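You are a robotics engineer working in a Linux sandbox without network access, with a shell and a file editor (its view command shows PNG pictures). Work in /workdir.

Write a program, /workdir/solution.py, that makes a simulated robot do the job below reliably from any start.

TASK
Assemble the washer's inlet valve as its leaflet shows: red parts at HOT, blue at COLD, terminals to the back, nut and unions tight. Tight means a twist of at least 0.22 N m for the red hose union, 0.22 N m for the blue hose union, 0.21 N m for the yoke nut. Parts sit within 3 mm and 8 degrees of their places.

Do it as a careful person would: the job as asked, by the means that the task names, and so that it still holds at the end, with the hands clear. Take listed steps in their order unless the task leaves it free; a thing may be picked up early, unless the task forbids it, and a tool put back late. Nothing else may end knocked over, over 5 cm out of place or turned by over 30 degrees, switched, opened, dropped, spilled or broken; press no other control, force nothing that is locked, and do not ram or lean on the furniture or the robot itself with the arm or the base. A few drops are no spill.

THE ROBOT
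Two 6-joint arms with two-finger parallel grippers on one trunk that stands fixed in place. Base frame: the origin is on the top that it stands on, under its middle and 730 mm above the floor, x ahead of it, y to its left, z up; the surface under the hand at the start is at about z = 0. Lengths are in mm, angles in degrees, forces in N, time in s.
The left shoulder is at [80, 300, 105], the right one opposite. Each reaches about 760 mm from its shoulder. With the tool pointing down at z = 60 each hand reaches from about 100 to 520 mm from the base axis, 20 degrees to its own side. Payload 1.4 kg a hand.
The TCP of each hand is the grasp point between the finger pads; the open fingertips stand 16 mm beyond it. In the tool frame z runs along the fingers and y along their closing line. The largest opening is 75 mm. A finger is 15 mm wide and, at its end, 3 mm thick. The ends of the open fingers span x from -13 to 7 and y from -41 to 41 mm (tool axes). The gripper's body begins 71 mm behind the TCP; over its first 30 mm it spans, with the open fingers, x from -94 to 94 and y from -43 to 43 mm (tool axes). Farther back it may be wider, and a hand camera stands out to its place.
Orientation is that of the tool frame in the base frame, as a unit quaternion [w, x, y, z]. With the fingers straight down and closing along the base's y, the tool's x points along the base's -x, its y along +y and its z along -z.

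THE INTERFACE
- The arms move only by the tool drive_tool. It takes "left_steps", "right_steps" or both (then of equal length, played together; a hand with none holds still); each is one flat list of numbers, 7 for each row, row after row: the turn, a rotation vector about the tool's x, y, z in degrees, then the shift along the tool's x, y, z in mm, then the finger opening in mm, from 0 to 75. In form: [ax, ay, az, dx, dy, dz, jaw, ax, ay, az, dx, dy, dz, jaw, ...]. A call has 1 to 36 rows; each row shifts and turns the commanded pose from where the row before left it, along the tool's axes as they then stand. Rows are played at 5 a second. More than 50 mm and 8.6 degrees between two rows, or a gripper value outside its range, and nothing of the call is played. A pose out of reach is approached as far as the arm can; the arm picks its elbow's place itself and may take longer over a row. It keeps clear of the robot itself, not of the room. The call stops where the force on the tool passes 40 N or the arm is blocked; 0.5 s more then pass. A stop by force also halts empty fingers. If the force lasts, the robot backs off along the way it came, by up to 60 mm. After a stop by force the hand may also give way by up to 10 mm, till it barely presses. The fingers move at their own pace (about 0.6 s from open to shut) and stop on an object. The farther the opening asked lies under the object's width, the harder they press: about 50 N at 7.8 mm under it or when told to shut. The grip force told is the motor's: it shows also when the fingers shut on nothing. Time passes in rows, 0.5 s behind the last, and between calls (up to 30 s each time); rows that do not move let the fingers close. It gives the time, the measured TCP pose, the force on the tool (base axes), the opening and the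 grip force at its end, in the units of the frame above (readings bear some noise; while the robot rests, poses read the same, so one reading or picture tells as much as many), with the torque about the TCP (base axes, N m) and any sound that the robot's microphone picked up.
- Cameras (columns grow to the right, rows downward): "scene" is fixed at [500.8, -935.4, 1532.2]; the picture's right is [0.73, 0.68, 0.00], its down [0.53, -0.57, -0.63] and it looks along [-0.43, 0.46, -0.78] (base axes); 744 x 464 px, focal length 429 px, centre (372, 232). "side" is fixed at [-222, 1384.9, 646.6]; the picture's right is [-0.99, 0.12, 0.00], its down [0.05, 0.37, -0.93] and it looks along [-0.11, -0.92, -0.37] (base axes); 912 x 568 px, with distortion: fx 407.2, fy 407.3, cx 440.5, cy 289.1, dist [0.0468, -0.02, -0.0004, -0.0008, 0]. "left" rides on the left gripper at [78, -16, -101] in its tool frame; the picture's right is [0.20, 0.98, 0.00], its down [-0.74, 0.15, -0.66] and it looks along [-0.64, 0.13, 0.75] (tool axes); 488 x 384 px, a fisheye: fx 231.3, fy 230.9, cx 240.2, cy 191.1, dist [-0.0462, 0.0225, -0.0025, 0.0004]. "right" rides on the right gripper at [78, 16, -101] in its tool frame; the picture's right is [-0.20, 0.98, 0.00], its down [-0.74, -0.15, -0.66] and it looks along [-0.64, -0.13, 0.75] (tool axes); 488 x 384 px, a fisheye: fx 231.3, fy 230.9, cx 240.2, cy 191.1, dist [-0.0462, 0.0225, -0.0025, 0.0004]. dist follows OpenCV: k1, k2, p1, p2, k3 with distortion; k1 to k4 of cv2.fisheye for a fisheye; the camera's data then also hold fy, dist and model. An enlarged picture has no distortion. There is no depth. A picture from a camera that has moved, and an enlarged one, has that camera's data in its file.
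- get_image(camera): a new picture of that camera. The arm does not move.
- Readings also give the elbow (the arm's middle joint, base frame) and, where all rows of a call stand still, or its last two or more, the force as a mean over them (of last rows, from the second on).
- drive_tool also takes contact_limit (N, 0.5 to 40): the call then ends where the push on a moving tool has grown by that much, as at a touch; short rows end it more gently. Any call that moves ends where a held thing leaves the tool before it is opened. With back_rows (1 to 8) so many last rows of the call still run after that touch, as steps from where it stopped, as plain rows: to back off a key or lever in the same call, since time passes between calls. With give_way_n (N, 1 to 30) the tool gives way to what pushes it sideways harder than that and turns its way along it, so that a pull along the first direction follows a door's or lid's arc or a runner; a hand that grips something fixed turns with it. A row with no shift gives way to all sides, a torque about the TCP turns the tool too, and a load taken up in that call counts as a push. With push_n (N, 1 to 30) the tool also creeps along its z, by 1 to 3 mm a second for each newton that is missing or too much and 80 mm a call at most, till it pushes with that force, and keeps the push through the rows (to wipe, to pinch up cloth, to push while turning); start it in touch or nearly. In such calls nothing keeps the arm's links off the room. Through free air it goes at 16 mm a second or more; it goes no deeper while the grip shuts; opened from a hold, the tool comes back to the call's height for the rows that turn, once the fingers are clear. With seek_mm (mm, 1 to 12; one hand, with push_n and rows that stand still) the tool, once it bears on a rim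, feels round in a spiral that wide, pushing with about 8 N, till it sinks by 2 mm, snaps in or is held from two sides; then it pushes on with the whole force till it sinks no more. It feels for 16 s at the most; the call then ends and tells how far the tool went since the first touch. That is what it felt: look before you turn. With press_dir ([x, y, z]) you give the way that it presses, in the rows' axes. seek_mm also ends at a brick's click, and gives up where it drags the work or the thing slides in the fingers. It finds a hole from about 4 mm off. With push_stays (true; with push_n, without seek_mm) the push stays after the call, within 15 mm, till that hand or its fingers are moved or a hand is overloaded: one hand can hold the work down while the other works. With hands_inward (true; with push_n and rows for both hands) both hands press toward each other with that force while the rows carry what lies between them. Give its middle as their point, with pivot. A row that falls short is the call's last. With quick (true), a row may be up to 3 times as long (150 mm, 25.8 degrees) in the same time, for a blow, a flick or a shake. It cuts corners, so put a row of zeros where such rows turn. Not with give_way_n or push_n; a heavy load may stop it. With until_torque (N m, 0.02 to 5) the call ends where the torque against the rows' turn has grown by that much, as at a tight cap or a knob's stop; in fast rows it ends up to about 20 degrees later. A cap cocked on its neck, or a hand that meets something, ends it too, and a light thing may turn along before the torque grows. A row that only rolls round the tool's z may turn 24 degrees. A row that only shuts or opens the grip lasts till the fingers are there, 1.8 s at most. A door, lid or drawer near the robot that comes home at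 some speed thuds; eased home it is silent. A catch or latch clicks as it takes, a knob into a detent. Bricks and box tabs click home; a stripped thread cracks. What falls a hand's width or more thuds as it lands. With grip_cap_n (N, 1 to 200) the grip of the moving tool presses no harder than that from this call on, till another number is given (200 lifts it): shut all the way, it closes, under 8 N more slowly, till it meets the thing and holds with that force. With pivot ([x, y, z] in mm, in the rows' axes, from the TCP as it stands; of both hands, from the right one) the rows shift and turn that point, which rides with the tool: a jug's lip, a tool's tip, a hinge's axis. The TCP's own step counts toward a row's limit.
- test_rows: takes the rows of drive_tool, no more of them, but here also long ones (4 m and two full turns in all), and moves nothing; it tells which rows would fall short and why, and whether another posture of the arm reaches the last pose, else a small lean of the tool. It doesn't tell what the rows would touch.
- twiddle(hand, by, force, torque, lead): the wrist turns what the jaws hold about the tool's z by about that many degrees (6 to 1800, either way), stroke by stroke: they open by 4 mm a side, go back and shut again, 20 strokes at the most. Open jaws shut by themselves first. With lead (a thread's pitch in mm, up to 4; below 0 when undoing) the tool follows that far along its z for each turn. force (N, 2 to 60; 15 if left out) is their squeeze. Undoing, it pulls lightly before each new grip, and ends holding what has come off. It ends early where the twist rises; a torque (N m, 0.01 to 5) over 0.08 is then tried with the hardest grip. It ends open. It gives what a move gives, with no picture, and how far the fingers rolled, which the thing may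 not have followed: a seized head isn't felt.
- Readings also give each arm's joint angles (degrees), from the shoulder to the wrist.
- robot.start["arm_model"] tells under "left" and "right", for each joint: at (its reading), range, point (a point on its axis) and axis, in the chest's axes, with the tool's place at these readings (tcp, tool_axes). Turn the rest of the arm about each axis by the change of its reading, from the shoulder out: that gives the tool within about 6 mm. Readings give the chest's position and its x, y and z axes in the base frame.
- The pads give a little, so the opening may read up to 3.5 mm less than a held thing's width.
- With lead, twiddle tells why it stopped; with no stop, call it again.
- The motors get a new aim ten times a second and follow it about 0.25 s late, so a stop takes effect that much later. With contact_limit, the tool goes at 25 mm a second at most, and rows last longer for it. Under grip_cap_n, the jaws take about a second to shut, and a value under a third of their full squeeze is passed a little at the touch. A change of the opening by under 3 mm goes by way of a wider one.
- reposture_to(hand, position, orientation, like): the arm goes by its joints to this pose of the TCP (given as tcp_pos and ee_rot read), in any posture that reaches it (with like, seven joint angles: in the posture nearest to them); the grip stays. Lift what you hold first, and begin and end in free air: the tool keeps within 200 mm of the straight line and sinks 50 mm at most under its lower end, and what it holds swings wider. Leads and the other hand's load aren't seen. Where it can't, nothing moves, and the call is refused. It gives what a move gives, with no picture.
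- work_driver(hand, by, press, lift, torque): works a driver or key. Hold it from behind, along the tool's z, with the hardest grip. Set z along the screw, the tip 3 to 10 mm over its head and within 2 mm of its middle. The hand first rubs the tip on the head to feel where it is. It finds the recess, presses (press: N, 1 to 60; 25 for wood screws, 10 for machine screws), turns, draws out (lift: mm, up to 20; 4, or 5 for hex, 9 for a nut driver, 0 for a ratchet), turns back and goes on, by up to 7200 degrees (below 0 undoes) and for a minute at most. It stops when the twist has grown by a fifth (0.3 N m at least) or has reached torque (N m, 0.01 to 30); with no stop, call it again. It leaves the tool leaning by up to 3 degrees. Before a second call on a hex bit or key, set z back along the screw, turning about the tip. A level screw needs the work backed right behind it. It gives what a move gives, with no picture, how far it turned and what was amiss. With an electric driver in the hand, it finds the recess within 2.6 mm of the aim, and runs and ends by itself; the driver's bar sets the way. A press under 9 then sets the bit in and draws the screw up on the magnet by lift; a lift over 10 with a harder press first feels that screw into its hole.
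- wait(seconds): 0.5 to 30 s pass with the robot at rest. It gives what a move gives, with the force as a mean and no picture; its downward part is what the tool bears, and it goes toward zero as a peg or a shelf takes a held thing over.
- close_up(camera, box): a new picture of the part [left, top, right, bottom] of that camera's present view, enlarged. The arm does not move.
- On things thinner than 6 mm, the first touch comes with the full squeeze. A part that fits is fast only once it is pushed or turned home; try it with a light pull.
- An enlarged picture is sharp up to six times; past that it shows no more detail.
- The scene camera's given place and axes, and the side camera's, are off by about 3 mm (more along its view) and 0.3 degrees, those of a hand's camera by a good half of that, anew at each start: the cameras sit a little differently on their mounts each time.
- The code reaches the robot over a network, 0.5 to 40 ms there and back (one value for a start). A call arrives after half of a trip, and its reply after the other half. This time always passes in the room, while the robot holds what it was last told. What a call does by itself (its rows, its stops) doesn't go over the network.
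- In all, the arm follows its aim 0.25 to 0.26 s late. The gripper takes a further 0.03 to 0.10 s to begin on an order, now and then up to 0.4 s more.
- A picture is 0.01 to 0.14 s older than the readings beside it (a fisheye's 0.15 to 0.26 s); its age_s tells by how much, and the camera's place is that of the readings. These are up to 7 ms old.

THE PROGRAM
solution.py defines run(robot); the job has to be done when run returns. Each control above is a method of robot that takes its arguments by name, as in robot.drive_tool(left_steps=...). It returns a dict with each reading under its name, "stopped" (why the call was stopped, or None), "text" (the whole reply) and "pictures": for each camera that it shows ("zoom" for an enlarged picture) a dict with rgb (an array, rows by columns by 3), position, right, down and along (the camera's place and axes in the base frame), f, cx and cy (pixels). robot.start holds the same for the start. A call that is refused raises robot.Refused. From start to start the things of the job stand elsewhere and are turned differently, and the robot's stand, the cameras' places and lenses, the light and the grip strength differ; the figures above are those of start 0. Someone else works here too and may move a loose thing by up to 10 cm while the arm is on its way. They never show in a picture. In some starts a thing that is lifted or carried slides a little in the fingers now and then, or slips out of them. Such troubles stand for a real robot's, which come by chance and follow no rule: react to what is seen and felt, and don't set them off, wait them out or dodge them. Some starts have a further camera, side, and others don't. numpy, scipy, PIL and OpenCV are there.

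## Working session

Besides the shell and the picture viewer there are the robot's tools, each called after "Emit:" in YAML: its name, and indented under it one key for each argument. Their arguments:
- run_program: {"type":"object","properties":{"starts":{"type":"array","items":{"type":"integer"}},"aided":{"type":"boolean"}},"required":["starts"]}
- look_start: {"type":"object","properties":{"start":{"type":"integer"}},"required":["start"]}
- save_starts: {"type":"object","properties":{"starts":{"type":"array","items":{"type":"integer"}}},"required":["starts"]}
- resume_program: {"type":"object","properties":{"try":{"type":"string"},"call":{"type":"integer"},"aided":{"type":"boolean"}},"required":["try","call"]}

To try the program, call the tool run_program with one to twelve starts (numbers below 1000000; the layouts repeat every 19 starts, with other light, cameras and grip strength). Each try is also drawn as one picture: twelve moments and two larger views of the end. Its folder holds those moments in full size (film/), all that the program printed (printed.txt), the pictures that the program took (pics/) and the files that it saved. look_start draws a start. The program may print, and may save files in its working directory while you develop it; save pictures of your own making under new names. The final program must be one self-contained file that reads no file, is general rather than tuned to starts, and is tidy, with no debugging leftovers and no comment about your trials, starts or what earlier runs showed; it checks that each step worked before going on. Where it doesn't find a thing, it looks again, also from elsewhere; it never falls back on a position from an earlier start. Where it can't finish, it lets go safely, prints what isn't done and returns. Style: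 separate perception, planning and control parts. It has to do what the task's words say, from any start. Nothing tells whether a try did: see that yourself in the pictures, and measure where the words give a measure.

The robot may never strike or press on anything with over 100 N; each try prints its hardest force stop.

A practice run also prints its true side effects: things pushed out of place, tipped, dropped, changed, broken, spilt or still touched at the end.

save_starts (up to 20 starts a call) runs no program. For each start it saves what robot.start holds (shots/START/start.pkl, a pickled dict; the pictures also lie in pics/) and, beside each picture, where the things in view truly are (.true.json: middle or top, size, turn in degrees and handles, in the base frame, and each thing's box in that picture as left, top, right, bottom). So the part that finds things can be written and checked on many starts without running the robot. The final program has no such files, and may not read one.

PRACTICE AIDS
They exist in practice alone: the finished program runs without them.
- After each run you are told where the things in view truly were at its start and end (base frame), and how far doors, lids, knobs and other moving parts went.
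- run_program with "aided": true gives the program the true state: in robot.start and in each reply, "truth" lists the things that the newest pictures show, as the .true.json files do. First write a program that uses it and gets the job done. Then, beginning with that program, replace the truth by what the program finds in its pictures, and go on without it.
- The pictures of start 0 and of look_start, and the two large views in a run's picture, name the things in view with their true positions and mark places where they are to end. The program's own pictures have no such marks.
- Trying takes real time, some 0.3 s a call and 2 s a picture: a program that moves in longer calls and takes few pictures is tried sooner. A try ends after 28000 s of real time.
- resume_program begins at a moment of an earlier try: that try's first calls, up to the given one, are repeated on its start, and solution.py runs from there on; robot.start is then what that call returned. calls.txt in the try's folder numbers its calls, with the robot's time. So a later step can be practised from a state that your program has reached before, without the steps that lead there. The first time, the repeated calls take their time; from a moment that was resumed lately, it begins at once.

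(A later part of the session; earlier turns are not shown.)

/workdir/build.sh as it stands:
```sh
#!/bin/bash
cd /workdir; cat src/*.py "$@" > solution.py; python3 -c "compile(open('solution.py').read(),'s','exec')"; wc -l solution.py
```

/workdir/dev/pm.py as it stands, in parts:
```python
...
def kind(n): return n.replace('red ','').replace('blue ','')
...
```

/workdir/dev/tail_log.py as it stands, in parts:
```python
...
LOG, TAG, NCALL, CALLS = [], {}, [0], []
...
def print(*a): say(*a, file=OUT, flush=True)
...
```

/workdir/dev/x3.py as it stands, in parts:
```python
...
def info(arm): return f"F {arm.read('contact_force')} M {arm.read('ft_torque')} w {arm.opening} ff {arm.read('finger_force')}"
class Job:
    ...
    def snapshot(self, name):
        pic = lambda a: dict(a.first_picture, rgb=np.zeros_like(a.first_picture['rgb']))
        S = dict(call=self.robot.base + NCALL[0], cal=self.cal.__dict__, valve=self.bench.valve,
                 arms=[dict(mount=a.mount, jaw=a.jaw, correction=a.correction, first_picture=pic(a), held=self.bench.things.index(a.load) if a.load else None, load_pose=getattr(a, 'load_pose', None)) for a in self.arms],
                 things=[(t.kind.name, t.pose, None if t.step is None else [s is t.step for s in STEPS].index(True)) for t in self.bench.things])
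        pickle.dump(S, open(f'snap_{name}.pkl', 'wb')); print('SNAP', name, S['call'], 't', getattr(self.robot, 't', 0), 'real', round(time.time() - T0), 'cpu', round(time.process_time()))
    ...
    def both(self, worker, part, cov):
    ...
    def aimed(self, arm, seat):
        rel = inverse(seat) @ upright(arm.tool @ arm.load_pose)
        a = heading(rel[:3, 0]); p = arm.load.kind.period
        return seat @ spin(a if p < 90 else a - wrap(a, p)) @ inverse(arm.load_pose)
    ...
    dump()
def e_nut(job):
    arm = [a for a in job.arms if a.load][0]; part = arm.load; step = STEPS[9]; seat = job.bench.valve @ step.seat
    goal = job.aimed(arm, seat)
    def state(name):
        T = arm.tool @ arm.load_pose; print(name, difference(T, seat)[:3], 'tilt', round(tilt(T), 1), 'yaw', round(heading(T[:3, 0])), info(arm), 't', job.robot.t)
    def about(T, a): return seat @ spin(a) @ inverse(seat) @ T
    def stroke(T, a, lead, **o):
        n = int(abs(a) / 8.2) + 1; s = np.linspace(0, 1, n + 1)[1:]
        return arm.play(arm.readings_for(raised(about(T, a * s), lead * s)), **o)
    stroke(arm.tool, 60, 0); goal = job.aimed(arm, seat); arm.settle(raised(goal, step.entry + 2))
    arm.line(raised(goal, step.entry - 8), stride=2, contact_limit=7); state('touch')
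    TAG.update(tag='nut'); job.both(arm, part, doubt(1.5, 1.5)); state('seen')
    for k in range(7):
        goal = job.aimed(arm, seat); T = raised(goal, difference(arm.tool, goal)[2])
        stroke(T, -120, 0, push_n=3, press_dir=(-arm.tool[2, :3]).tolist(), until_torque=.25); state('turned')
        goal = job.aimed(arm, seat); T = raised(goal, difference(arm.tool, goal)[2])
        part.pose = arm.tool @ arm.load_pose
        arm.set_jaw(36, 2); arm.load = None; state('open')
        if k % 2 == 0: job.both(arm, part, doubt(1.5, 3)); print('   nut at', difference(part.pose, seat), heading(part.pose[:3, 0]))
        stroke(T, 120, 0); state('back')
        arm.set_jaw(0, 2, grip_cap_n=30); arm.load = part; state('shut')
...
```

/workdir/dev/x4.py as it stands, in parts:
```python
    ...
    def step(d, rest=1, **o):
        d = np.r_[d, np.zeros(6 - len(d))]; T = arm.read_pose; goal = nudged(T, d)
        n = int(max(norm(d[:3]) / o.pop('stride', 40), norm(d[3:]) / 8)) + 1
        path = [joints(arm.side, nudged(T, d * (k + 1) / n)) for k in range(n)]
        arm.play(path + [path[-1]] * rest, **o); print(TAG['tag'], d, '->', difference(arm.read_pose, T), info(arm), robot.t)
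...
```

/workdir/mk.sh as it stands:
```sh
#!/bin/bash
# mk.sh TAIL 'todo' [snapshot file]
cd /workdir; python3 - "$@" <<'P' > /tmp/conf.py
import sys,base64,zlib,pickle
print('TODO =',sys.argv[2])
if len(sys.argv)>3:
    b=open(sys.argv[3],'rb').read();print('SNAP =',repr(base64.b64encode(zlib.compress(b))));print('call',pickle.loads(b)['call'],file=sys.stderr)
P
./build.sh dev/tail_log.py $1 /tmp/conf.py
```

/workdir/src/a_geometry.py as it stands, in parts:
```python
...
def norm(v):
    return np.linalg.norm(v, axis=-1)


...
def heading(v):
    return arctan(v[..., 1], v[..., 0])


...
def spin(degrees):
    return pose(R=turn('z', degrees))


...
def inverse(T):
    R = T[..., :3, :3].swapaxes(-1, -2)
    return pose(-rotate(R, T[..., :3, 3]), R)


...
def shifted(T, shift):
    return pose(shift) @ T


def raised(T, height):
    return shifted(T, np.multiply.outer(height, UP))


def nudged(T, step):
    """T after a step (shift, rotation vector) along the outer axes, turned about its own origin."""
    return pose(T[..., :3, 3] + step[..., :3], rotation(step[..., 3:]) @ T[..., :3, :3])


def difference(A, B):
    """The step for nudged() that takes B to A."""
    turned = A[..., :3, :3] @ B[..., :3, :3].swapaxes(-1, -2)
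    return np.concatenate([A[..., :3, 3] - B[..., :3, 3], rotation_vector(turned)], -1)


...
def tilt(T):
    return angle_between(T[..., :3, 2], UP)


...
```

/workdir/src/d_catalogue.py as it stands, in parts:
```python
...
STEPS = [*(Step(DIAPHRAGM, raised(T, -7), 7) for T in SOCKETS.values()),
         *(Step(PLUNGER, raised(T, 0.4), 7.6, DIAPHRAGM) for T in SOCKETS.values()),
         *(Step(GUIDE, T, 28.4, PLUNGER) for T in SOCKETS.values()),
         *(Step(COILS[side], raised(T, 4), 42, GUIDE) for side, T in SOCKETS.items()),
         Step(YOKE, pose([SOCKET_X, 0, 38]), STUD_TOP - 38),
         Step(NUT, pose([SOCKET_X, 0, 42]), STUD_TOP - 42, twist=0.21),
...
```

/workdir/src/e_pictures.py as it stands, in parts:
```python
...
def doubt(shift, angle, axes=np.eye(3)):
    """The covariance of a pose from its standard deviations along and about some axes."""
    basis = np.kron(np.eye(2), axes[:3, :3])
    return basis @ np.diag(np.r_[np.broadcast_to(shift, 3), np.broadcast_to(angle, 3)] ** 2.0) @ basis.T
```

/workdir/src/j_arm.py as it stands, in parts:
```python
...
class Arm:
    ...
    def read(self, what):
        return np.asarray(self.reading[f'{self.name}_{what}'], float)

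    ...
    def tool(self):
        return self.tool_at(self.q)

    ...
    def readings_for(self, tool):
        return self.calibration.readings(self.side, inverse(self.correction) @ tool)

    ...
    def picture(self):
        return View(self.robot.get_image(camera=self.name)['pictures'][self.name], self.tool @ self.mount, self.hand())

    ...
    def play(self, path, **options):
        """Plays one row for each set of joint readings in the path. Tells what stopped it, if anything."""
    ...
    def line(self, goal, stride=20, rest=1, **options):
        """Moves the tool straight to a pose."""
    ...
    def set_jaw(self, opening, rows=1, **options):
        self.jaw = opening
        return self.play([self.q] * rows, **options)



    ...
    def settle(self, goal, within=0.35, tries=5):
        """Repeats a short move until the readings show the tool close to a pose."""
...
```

```bash
cd /workdir; python3 - <<'P'
s=open('dev/x3.py').read()
s=s[:s.index('def e_nut(job):')]+'''
def true_of(job, name, near):
    ts = [t for t in job.robot.last.get('truth', []) if t['name'] == name]
    return min(ts, key=lambda t: norm(np.array(t['centre']) - near)) if ts else None
def e_screw(job, index=9, strokes=25):
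    arm = [a for a in job.arms if a.load][0]; part = arm.load; step = STEPS[index]; seat = job.bench.valve @ step.seat
    def state(name):
        T = arm.tool @ arm.load_pose; print(name, difference(T, seat)[:3], 'tilt', round(tilt(T), 1), 'yaw', round(heading(T[:3, 0]), 1), info(arm), 't', job.robot.t)
    def true():
        t = true_of(job, part.kind.name, seat[:3, 3]); v = true_of(job, 'valve body', seat[:3, 3])
        print('   TRUE', t and (t['centre'], t['yaw'], t['tilt'], t['foot_top_z']), v and (v['centre'], v['yaw']))
    def about(T, a): return seat @ spin(a) @ inverse(seat) @ T
    def stroke(T, a, lead, per=8.2, rest=0, **o):
        n = int(abs(a) / per) + 1; s = np.linspace(0, 1, n + 1)[1:]; s = np.r_[s, np.ones(rest)]
        here = arm.tool; fix = difference(T, here)
        return arm.play(arm.readings_for(nudged(raised(about(T, a * s), lead * s), -np.outer(np.maximum(1 - 3 * s, 0), fix))), **o)
    def centred():
        goal = job.aimed(arm, seat); return raised(goal, difference(arm.tool, goal)[2])
    stroke(arm.tool, 60, 0); goal = job.aimed(arm, seat); arm.settle(raised(goal, step.entry + 2))
    arm.line(raised(goal, -3), stride=3, contact_limit=8); state('touch')
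    TAG.update(tag='nut'); job.both(arm, part, doubt(1.5, 1.5)); state('seen'); true(); lift = 3
    for k in range(strokes):
        stop = stroke(centred(), -120, 0, push_n=4, press_dir=(-arm.tool[2, :3]).tolist(), until_torque=.15); state('turned')
        job.both(arm, part, doubt(1, 2)); state('seen'); true()
        if stop: break
        T = centred(); arm.set_jaw(35, 1); arm.load = None
        stroke(T, 120, lift, rest=1, until_torque=.5); state('back'); T = about(T, 120); off = difference(T, arm.tool); lift += .7 * off[2]
        arm.settle(T, .8)
        arm.set_jaw(0, 1, grip_cap_n=30); arm.load = part; arm.load_pose = inverse(arm.tool) @ part.pose; state('shut')
    job.snapshot('snug')
    for k in range(25):
        stroke(centred(), -3, 0, per=1.6, rest=2); state('more'); arm.picture(); true()
        if abs(arm.read('ft_torque')[2]) > 1.2: break
SNAP = None
'''
open('dev/x3.py','w').write(s)
P
./mk.sh dev/x3.py '[e_screw]' runs/016_start5/snap_screw9.pkl
```

```text
1292 solution.py
call 318
```

Emit:
resume_program:
  try: "016_start5"
  call: 318
  aided: true

```text
start 5: the program ran to its end; ended at 523 s after 149 calls; force stops 0; side effects: iv nut is still touched; picture: runs/019_start5/film.png
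truly, at the start (base frame, mm): diaphragm middle [172.0, 203.0, 20.0], turned 45.0 degrees; plunger middle [312.0, 455.0, 26.0], turned 177.0 degrees; plunger guide middle [295.0, 287.0, 35.0], turned -127.0 degrees; red coil middle [521.0, -253.0, 17.0], turned 119.0 degrees; strainer middle [481.0, 439.0, 28.0], turned -52.0 degrees; hose washer middle [239.0, 260.0, 22.0], turned -90.0 degrees; diaphragm middle [141.0, -66.0, 8.0], turned -53.0 degrees; plunger middle [409.0, -207.0, 26.0], turned -38.0 degrees; plunger guide middle [396.0, -265.0, 35.0], turned -112.0 degrees; blue coil middle [262.0, 408.0, 29.0], turned -84.0 degrees; strainer middle [173.0, 100.0, 28.0], turned -62.0 degrees; coil yoke middle [229.0, 145.0, 22.0], turned -90.0 degrees; red hose union middle [192.0, -209.0, 35.0], turned -175.0 degrees; blue hose union middle [341.0, 395.0, 35.0], turned -61.0 degrees; yoke nut middle [244.0, 30.0, 21.0], turned -151.0 degrees; valve body middle [372.0, 70.0, 60.0], turned -90.0 degrees
truly, at the end (base frame, mm): plunger guide middle [395.0, 111.0, 71.0], turned -117.0 degrees; red coil middle [403.0, 111.0, 69.0], turned -89.0 degrees; strainer middle [481.0, 439.0, 28.0], turned -52.0 degrees; hose washer middle [239.0, 260.0, 22.0], turned -90.0 degrees; plunger guide middle [398.0, 31.0, 71.0], turned -67.0 degrees; blue coil middle [405.0, 31.0, 69.0], turned -86.0 degrees; strainer middle [173.0, 100.0, 28.0], turned -62.0 degrees; hose washer middle [239.0, -120.0, 22.0], turned -90.0 degrees; coil yoke middle [397.0, 71.0, 89.0], turned -88.0 degrees; red hose union middle [192.0, -209.0, 35.0], turned -175.0 degrees; blue hose union middle [346.0, 446.0, 35.0], turned -60.0 degrees; yoke nut middle [397.0, 71.0, 101.0], turned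 59.0 degrees; valve body middle [370.0, 70.0, 60.0], turned -88.0 degrees; inlet valve board middle [329.0, 70.0, 12.0], turned -90.0 degrees; inlet valve leaflet middle [597.0, 70.0, 133.0], turned -90.0 degrees; dryer ball middle [232.0, -561.0, 26.0], turned -176.0 degrees
```

```bash
cd /workdir; grep -v anchors runs/019_start5/out.txt | cut -c1-200 | sed 's/  */ /g'; cat runs/019_start5/printed.txt | head
```

```text
 [325] stopped: touch
touch [0.46 0.2 7.9 ] tilt 0.7 yaw -89.1 F [-0.4 0.6 -0.5] M [ 0.18 0.2 -0.03] w 27.3 ff 31.5 t 353.6
 both nut 0.7 [-0.51 0.24 -0.68 0.39 0.62 0.27]
seen [-0.19 0.26 7.18] tilt 0.3 yaw -88.8 F [-0.4 0.6 -0.5] M [ 0.18 0.2 -0.03] w 27.3 ff 31.5 t 353.6
 TRUE ([399.0, 70.0, 105.0], -119.0, 0, [96.0, 113.0]) ([372.0, 70.0, 60.0], -90.0)
turned [-0.51 0.77 5.97] tilt 0.1 yaw 151.8 F [-6.1 3. 3.7] M [ 0.02 -0.38 0.07] w 27.3 ff 30.8 t 358.0
 both nut 0.64 [ 0.05 0.2 0.15 0.26 -0.22 -0.04]
seen [0.49 0.72 6.51] tilt 0.3 yaw 153.6 F [-6.1 3. 3.7] M [ 0.02 -0.38 0.07] w 27.3 ff 30.8 t 358.0
 TRUE ([399.0, 70.0, 105.0], 122.0, 0, [96.0, 113.0]) ([372.0, 70.0, 60.0], -90.0)
back [ 0.22 -3.05 5.19] tilt 0.7 yaw -86.9 F [-0.9 1.6 -0.2] M [-0.01 0.01 -0.07] w 35.3 ff 0.0 t 363.7
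shut [0.49 0.72 6.51] tilt 0.3 yaw 153.6 F [ 0.9 -0.1 1.4] M [-0.04 -0.05 0.06] w 27.5 ff 25.7 t 368.6
turned [0.46 1.1 4.88] tilt 0.8 yaw 34.1 F [ 2.5 0.3 11.8] M [-0.01 0.1 0.06] w 27.4 ff 31.0 t 372.1
 both nut 0.64 [-0.4 -0.81 0.8 -0.47 0.26 0.77]
seen [0.47 0.66 6.14] tilt 0.2 yaw 34.9 F [ 2.5 0.3 11.8] M [-0.01 0.1 0.06] w 27.4 ff 31.0 t 372.1
 TRUE ([399.0, 70.0, 104.0], 3.0, 0, [96.0, 113.0]) ([372.0, 70.0, 60.0], -90.0)
back [ 0.62 -2.99 7.4 ] tilt 0.8 yaw 153.9 F [-0.9 0.1 0. ] M [-0.04 -0.05 -0.05] w 35.4 ff 0.0 t 377.1
shut [0.47 0.66 6.14] tilt 0.2 yaw 34.9 F [-3.3 1.2 -0.2] M [0.04 0.06 0. ] w 27.5 ff 26.6 t 382.9
turned [1.38 1.75 4.37] tilt 0.8 yaw -84.4 F [ 2.8 -2.1 12.3] M [-0.03 0.05 0.06] w 27.3 ff 31.2 t 386.4
 both nut 0.66 [-0.74 -1.26 1.51 0.27 0.85 0.96]
seen [0.5 0.56 5.8 ] tilt 0.2 yaw -83.0 F [ 2.8 -2.1 12.3] M [-0.03 0.05 0.06] w 27.3 ff 31.2 t 386.4
 TRUE ([399.0, 70.0, 104.0], -115.0, 0, [95.0, 112.0]) ([372.0, 70.0, 60.0], -90.0)
back [-0.34 -3.35 4.54] tilt 0.9 yaw 36.2 F [-0.6 0.1 -0.2] M [-0.06 -0.03 -0.03] w 35.3 ff 0.0 t 391.8
shut [0.5 0.56 5.8 ] tilt 0.2 yaw -83.0 F [-3.1 3.7 0.3] M [-0.01 0.07 -0.01] w 27.3 ff 25.8 t 394.8
turned [0.53 1.88 3.76] tilt 0.7 yaw 157.6 F [-4.5 3.8 7.8] M [-0.06 -0.37 0. ] w 27.1 ff 30.6 t 399.6
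 both nut 0.63 [-0.04 -1.3 1.66 -0.12 0.65 1.11]
seen [0.51 0.56 5.51] tilt 0.3 yaw 157.1 F [-4.5 3.8 7.8] M [-0.06 -0.37 0. ] w 27.1 ff 30.6 t 399.6
 TRUE ([399.0, 70.0, 104.0], 127.0, 0, [95.0, 112.0]) ([372.0, 70.0, 60.0], -90.0)
back [ 0.67 -2.83 5.03] tilt 0.6 yaw -83.4 F [-2.7 1.4 -1.1] M [ 0.01 -0.06 -0.06] w 35.1 ff 0.1 t 404.9
shut [0.51 0.56 5.51] tilt 0.3 yaw 157.1 F [ 2.1 -2.9 4. ] M [-0.04 -0.04 0. ] w 27.3 ff 25.9 t 409.8
turned [1.4 2.61 3.69] tilt 0.8 yaw 37.4 F [-5.3 3.8 4.5] M [-0.01 -0.39 0.02] w 26.9 ff 31.2 t 413.3
 both nut 0.64 [-0.08 -1.13 1.42 -0.33 0.91 0.91]
seen [0.35 0.51 5.21] tilt 0.1 yaw 39.5 F [-5.3 3.8 4.5] M [-0.01 -0.39 0.02] w 26.9 ff 31.2 t 413.3
 TRUE ([399.0, 70.0, 103.0], 8.0, 0, [95.0, 112.0]) ([372.0, 70.0, 60.0], -90.0)
back [-1.4 -3.27 3.69] tilt 1.0 yaw 158.9 F [ 2.1 -1.2 0.7] M [-0.02 0. 0. ] w 35.0 ff 0.0 t 418.7
shut [0.35 0.51 5.21] tilt 0.1 yaw 39.5 F [ 3.6 -2.7 2.1] M [ 0.05 0.08 -0.03] w 27.1 ff 26.1 t 421.6
turned [ 0.43 -0.02 3.39] tilt 0.8 yaw -79.8 F [-5.8 2.9 4.1] M [-0.12 -0.35 0.04] w 26.9 ff 31.1 t 426.1
 both nut 0.58 [-0.51 0.3 1.98 0.01 0.65 1.12]
seen [0.49 0.64 4.94] tilt 0.4 yaw -80.3 F [-5.8 2.9 4.1] M [-0.12 -0.35 0.04] w 26.9 ff 31.1 t 426.1
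 TRUE ([399.0, 70.0, 103.0], -110.0, 0, [94.0, 111.0]) ([372.0, 70.0, 60.0], -90.0)
back [ 0.79 -0.65 5.71] tilt 0.5 yaw 38.9 F [-4.6 3.1 -3.2] M [-0.01 -0.04 0. ] w 34.9 ff 0.1 t 431.4
shut [0.49 0.64 4.94] tilt 0.4 yaw -80.3 F [ 0.2 -0.7 0.6] M [-0.06 0. 0. ] w 26.7 ff 26.2 t 434.4
turned [0.91 0.67 3.14] tilt 0.9 yaw 160.3 F [ 2.6 -1. 11.4] M [0.08 0.28 0.08] w 26.7 ff 31.6 t 438.3
 both nut 0.48 [-0.51 -0.32 1.29 -0.04 1.27 8.36]
seen [0.75 0.13 4.31] tilt 0.7 yaw 169.3 F [ 2.6 -1. 11.4] M [0.08 0.28 0.08] w 26.7 ff 31.6 t 438.3
 TRUE ([399.0, 70.0, 103.0], 141.0, 0, [94.0, 111.0]) ([372.0, 70.0, 60.0], -90.0)
back [-0.64 -2.32 4.08] tilt 1.0 yaw -71.6 F [-2.8 3. -1.2] M [-0.01 0.02 0. ] w 34.6 ff 0.1 t 443.7
shut [0.75 0.13 4.31] tilt 0.7 yaw 169.3 F [ 3.8 -2.5 4.5] M [0.06 0.03 0.01] w 26.7 ff 31.7 t 446.7
turned [1.25 0.31 2.66] tilt 0.6 yaw 50.3 F [-2.6 3.1 4.1] M [-0.13 0.22 0.04] w 26.9 ff 32.1 t 451.4
 both nut 0.45 [-0.34 -1.55 0.75 -0.29 0.74 3.24]
seen [ 1.25 -0.44 3.68] tilt 0.5 yaw 53.5 F [-2.6 3.1 4.1] M [-0.13 0.22 0.04] w 26.9 ff 32.1 t 451.4
 TRUE ([399.0, 70.0, 102.0], 25.0, 0, [94.0, 111.0]) ([372.0, 70.0, 60.0], -90.0)
back [-0.26 -2.14 3.71] tilt 0.4 yaw 171.9 F [-3. 2.9 -1.6] M [-0.04 0.01 -0.04] w 34.9 ff 0.0 t 456.8
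shut [ 1.25 -0.44 3.68] tilt 0.5 yaw 53.5 F [ 3.8 -2.6 3.6] M [ 0.02 0.18 -0.03] w 26.4 ff 25.7 t 459.7
turned [0.15 1.23 1.93] tilt 0.2 yaw -65.7 F [-3.8 3.7 5. ] M [-0.15 0.09 0.04] w 26.5 ff 27.1 t 464.9
 both nut 0.51 [ 0.92 -0.95 1.56 -0.45 0.58 0.73]
seen [ 1.55 -0.44 3.15] tilt 0.9 yaw -64.9 F [-3.8 3.7 5. ] M [-0.15 0.09 0.04] w 26.5 ff 27.1 t 464.9
 TRUE ([399.0, 70.0, 102.0], -94.0, 0, [93.0, 110.0]) ([372.0, 70.0, 60.0], -90.0)
back [ 0.68 -0.59 3.38] tilt 0.3 yaw 54.0 F [-3.1 3.2 -1.8] M [-0.03 0.01 -0.05] w 35.5 ff 0.1 t 470.5
shut [ 1.55 -0.44 3.15] tilt 0.9 yaw -64.9 F [ 1.1 -0.3 -0.3] M [-0.17 -0.13 -0.03] w 26.0 ff 31.2 t 473.5
turned [1.13 2.12 1.1 ] tilt 0.8 yaw 175.8 F [-5. 2.4 5.4] M [-0.12 -0.31 0.05] w 26.0 ff 31.6 t 478.8
 both nut 0.49 [ 0.58 -2.14 1.73 -0.37 1.24 1.27]
seen [ 1.65 -0.06 2.98] tilt 0.6 yaw 175.9 F [-5. 2.4 5.4] M [-0.12 -0.31 0.05] w 26.0 ff 31.6 t 478.8
 TRUE ([399.0, 70.0, 102.0], 147.0, 0, [93.0, 110.0]) ([372.0, 70.0, 60.0], -90.0)
 [411] stopped: stopped in row 7 (left hand): the torque grew by the amount asked; the commanded pose is now the measured one
back [ 8.09 -3.68 1.91] tilt 1.9 yaw -150.3 F [-0.3 0.2 2.2] M [ 0.01 -0.02 -0.26] w 35.8 ff 7.0 t 482.6
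 [412] stopped: stopped in row 3 (left hand): the held thing left the tool; the commanded pose is now the measured one
shut [ 1.65 -0.06 2.98] tilt 0.6 yaw 175.9 F [-0.5 0.6 -0.2] M [ 0. -0.02 -0.02] w 26.0 ff 26.4 t 487.6
 [415] stopped: stopped in row 3 (left hand): the torque grew by the amount asked; the commanded pose is now the measured one
turned [ 1.17 -0.76 3.03] tilt 0.7 yaw 158.1 F [-3. 3.3 0. ] M [ 0.15 0.12 -0.06] w 26.0 ff 26.0 t 489.0
 both nut 0.67 [-1.13 1.59 1.24 0.84 0.3 2.38]
seen [0.24 0.09 3.6 ] tilt 1.0 yaw 157.0 F [-3. 3.3 0. ] M [ 0.15 0.12 -0.06] w 26.0 ff 26.0 t 489.0
 TRUE ([397.0, 71.0, 102.0], 132.0, 0, [93.0, 110.0]) ([370.0, 70.0, 60.0], -88.0)
SNAP snug 417 t 489.0 real 293 cpu 5
more [0.71 1.04 3.84] tilt 0.7 yaw 154.9 F [ 3.6 -4.3 2.4] M [0.11 0.03 0.04] w 26.0 ff 25.8 t 490.6
 TRUE ([397.0, 71.0, 102.0], 130.0, 0, [93.0, 110.0]) ([370.0, 70.0, 60.0], -88.0)
more [0.79 0.62 3.69] tilt 0.4 yaw 151.9 F [ 3.5 -2.3 2.6] M [ 0.14 -0.02 0.04] w 25.9 ff 26.2 t 492.0
 TRUE ([397.0, 71.0, 102.0], 127.0, 0, [93.0, 110.0]) ([370.0, 70.0, 60.0], -88.0)
more [0.47 0.43 3.61] tilt 0.4 yaw 149.0 F [ 3.8 -1.5 1.3] M [ 0.11 -0.02 0.1 ] w 25.9 ff 25.8 t 493.3
 TRUE ([397.0, 71.0, 102.0], 124.0, 0, [93.0, 110.0]) ([370.0, 70.0, 60.0], -88.0)
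more [-0.44 -0.43 3.45] tilt 0.1 yaw 146.1 F [ 3.4 -2.5 1.8] M [0.11 0.04 0.05] w 25.9 ff 25.6 t 494.7
 TRUE ([397.0, 71.0, 102.0], 121.0, 0, [93.0, 110.0]) ([370.0, 70.0, 60.0], -88.0)
more [ 0.03 -0.07 3.4 ] tilt 0.5 yaw 142.9 F [ 1.3 -1.3 1.3] M [-0.02 -0.04 0.08] w 25.9 ff 26.3 t 496.1
 TRUE ([397.0, 71.0, 102.0], 118.0, 0, [93.0, 110.0]) ([370.0, 70.0, 60.0], -88.0)
more [-0.29 -0.52 3.29] tilt 0.1 yaw 140.0 F [ 0.8 -0.4 -0.1] M [0.05 0.01 0.05] w 25.9 ff 25.5 t 497.4
 TRUE ([397.0, 71.0, 102.0], 115.0, 0, [93.0, 110.0]) ([370.0, 70.0, 60.0], -88.0)
more [-0.37 -0.36 3.39] tilt 0.1 yaw 137.3 F [ 2.6 -2.3 1.9] M [-0.02 0. 0.09] w 25.9 ff 26.2 t 498.8
 TRUE ([397.0, 71.0, 102.0], 112.0, 0, [93.0, 110.0]) ([370.0, 70.0, 60.0], -88.0)
more [0.06 0.09 3.57] tilt 0.1 yaw 134.3 F [ 4.1 -3.1 1.9] M [-0.01 -0.02 0.06] w 25.9 ff 25.8 t 500.1
 TRUE ([397.0, 71.0, 102.0], 109.0, 0, [93.0, 110.0]) ([370.0, 70.0, 60.0], -88.0)
more [0.2 0.48 3.5 ] tilt 0.1 yaw 130.8 F [ 1.5 -1.7 1.7] M [ 0.02 -0.03 0.06] w 25.9 ff 25.7 t 501.5
 TRUE ([397.0, 71.0, 101.0], 106.0, 0, [93.0, 110.0]) ([370.0, 70.0, 60.0], -88.0)
more [-0.45 -0.22 3.41] tilt 0.2 yaw 128.2 F [ 2.9 -2.1 1.6] M [0.01 0. 0.08] w 25.9 ff 25.5 t 502.8
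 TRUE ([397.0, 71.0, 101.0], 103.0, 0, [93.0, 110.0]) ([370.0, 70.0, 60.0], -88.0)
more [0.04 0.25 3.3 ] tilt 0.1 yaw 125.1 F [ 2.3 -0.7 2.2] M [ 0.1 -0.05 0.07] w 25.9 ff 25.6 t 504.2
 TRUE ([397.0, 71.0, 101.0], 100.0, 0, [93.0, 110.0]) ([370.0, 70.0, 60.0], -88.0)
more [-0.02 0.46 3.48] tilt 0.1 yaw 122.1 F [ 2.4 -2.8 1.8] M [ 0.05 -0.04 0.04] w 25.9 ff 25.9 t 505.6
 TRUE ([397.0, 71.0, 101.0], 97.0, 0, [93.0, 110.0]) ([370.0, 70.0, 60.0], -88.0)
more [0.09 0. 3.31] tilt 0.0 yaw 119.4 F [-0.2 -0.4 0.3] M [ 0.07 -0.06 0.09] w 25.9 ff 31.9 t 506.9
 TRUE ([397.0, 71.0, 101.0], 94.0, 0, [93.0, 110.0]) ([370.0, 70.0, 60.0], -88.0)
more [-0.15 0.18 3.64] tilt 0.2 yaw 116.1 F [-0.8 1.2 0. ] M [-0.02 -0.09 0.08] w 25.9 ff 31.0 t 508.3
 TRUE ([397.0, 71.0, 101.0], 91.0, 0, [93.0, 110.0]) ([370.0, 70.0, 60.0], -88.0)
more [0.21 0.61 3.35] tilt 0.1 yaw 113.0 F [-3.6 3. -0.7] M [ 0.05 -0.13 0.03] w 25.9 ff 31.3 t 509.6
 TRUE ([397.0, 71.0, 101.0], 88.0, 0, [93.0, 110.0]) ([370.0, 70.0, 60.0], -88.0)
more [-0.21 0.2 3.38] tilt 0.1 yaw 110.1 F [0.2 0.3 0.1] M [-0.05 -0.07 0.06] w 25.9 ff 30.9 t 511.0
 TRUE ([397.0, 71.0, 101.0], 85.0, 0, [93.0, 110.0]) ([370.0, 70.0, 60.0], -88.0)
more [-0.84 -0.37 3.32] tilt 0.1 yaw 107.1 F [2.2 0.5 2.9] M [-0.12 0.04 0.05] w 25.9 ff 30.3 t 512.3
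 TRUE ([397.0, 71.0, 101.0], 82.0, 0, [93.0, 110.0]) ([370.0, 70.0, 60.0], -88.0)
more [-0.71 -0.24 3.4 ] tilt 0.2 yaw 104.2 F [ 2.5 -1. 2.9] M [-0.07 0.09 0.05] w 25.7 ff 31.1 t 513.7
 TRUE ([397.0, 71.0, 101.0], 79.0, 0, [93.0, 110.0]) ([370.0, 70.0, 60.0], -88.0)
more [0.49 0.8 3.45] tilt 0.3 yaw 101.1 F [ 1.5 -0.3 1.4] M [0.04 0.03 0.05] w 25.7 ff 30.9 t 515.1
 TRUE ([397.0, 71.0, 101.0], 76.0, 0, [93.0, 110.0]) ([370.0, 70.0, 60.0], -88.0)
more [-0.1 0.18 3.43] tilt 0.1 yaw 97.9 F [ 2.5 -2.1 3. ] M [ 0.07 -0.07 0.03] w 25.7 ff 31.4 t 516.4
 TRUE ([397.0, 71.0, 101.0], 73.0, 0, [93.0, 110.0]) ([370.0, 70.0, 60.0], -88.0)
more [-0.32 0.17 3.33] tilt 0.1 yaw 95.3 F [-4. 2.4 -0.1] M [ 0.03 -0.14 0.04] w 25.7 ff 31.0 t 517.8
 TRUE ([397.0, 71.0, 101.0], 70.0, 0, [93.0, 110.0]) ([370.0, 70.0, 60.0], -88.0)
more [-0.72 -0.44 3.32] tilt 0.2 yaw 92.2 F [-2.6 3.3 0.4] M [-0.12 0.02 0.02] w 25.7 ff 30.6 t 519.1
 TRUE ([397.0, 71.0, 101.0], 67.0, 0, [93.0, 110.0]) ([370.0, 70.0, 60.0], -88.0)
more [0.19 0.6 3.25] tilt 0.1 yaw 89.0 F [-3.3 2.5 -0.5] M [ 0.05 -0.16 0.07] w 25.7 ff 30.7 t 520.5
 TRUE ([397.0, 71.0, 101.0], 64.0, 0, [93.0, 110.0]) ([370.0, 70.0, 60.0], -88.0)
more [-0.01 0.73 3.37] tilt 0.2 yaw 86.0 F [-3.7 2.1 -0.6] M [ 0.06 -0.1 0.06] w 25.7 ff 30.9 t 521.9
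 TRUE ([397.0, 71.0, 101.0], 61.0, 0, [93.0, 110.0]) ([370.0, 70.0, 60.0], -88.0)
more [-0.58 -0.03 3.26] tilt 0.0 yaw 83.2 F [ 1.9 -0.5 3.6] M [0.02 0.07 0.05] w 25.7 ff 30.7 t 523.2
 TRUE ([397.0, 71.0, 101.0], 59.0, 0, [93.0, 110.0]) ([370.0, 70.0, 60.0], -88.0)
```

```bash
cd /workdir; python3 - <<'P'
s=open('dev/x3.py').read()
a=s.index("    stroke(arm.tool, 60, 0); goal")
s=s[:a]+'''    stroke(arm.tool, 60, 0); goal = job.aimed(arm, seat); arm.settle(raised(goal, step.entry + 2))
    arm.line(raised(goal, -3), stride=3, contact_limit=8); state('touch')
    TAG.update(tag='nut'); job.both(arm, part, doubt(1.5, 1.5)); state('seen'); true(); lead = np.array([0, 0, 2.]); home = centred(); sink = 0
    for k in range(strokes):
        stop = stroke(arm.tool, -120, -.33, push_n=4, press_dir=(-arm.tool[2, :3]).tolist(), until_torque=.15); state('turned')
        if k % 4 == 0 or stop:
            job.both(arm, part, doubt(1, 2)); state('seen'); true(); home = about(centred(), 120)
        else: home = raised(home, -.33)
        if stop: break
        arm.set_jaw(part.kind.holds[0].width + 19, 1); arm.load = None
        T = about(shifted(home, lead), -120); stroke(T, 120, 0, rest=1, until_torque=.3); state('back'); off = difference(home, arm.tool); lead += .7 * off[:3]; print('    off', off, lead)
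        arm.settle(home, 1.2)
        arm.set_jaw(0, 1, grip_cap_n=30); arm.load = part; state('shut')
    for k in range(16):
        stroke(arm.tool, -2, 0, per=2.1, rest=2); state('more'); arm.picture(); true()
        if abs(arm.read('ft_torque')[2]) > 1.2: break
SNAP = None
'''
open('dev/x3.py','w').write(s)
P
./mk.sh dev/x3.py '[e_screw]' runs/016_start5/snap_screw9.pkl
```

```text
1293 solution.py
call 318
```

Emit:
resume_program:
  try: "016_start5"
  call: 318
  aided: true

```text
start 5: the program ran to its end; ended at 560 s after 134 calls; force stops 0; side effects: iv yoke is still touched; iv nut is still touched; picture: runs/020_start5/film.png
truly, at the start (base frame, mm): diaphragm middle [172.0, 203.0, 20.0], turned 45.0 degrees; plunger middle [312.0, 455.0, 26.0], turned 177.0 degrees; plunger guide middle [295.0, 287.0, 35.0], turned -127.0 degrees; red coil middle [521.0, -253.0, 17.0], turned 119.0 degrees; strainer middle [481.0, 439.0, 28.0], turned -52.0 degrees; hose washer middle [239.0, 260.0, 22.0], turned -90.0 degrees; diaphragm middle [141.0, -66.0, 8.0], turned -53.0 degrees; plunger middle [409.0, -207.0, 26.0], turned -38.0 degrees; plunger guide middle [396.0, -265.0, 35.0], turned -112.0 degrees; blue coil middle [262.0, 408.0, 29.0], turned -84.0 degrees; strainer middle [173.0, 100.0, 28.0], turned -62.0 degrees; coil yoke middle [229.0, 145.0, 22.0], turned -90.0 degrees; red hose union middle [192.0, -209.0, 35.0], turned -175.0 degrees; blue hose union middle [341.0, 395.0, 35.0], turned -61.0 degrees; yoke nut middle [244.0, 30.0, 21.0], turned -151.0 degrees; valve body middle [372.0, 70.0, 60.0], turned -90.0 degrees
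truly, at the end (base frame, mm): plunger guide middle [397.0, 111.0, 71.0], turned -120.0 degrees; red coil middle [405.0, 112.0, 69.0], turned -90.0 degrees; strainer middle [481.0, 439.0, 28.0], turned -52.0 degrees; hose washer middle [239.0, 260.0, 22.0], turned -90.0 degrees; plunger guide middle [401.0, 31.0, 71.0], turned -67.0 degrees; blue coil middle [408.0, 32.0, 69.0], turned -84.0 degrees; strainer middle [173.0, 100.0, 28.0], turned -62.0 degrees; hose washer middle [239.0, -120.0, 22.0], turned -90.0 degrees; coil yoke middle [399.0, 72.0, 89.0], turned -88.0 degrees; red hose union middle [192.0, -209.0, 35.0], turned -175.0 degrees; blue hose union middle [346.0, 446.0, 35.0], turned -60.0 degrees; yoke nut middle [398.0, 71.0, 99.0], turned 95.0 degrees; valve body middle [371.0, 70.0, 60.0], turned -88.0 degrees; inlet valve board middle [329.0, 70.0, 12.0], turned -90.0 degrees; inlet valve leaflet middle [597.0, 70.0, 133.0], turned -90.0 degrees; dryer ball middle [232.0, -561.0, 26.0], turned -176.0 degrees
```

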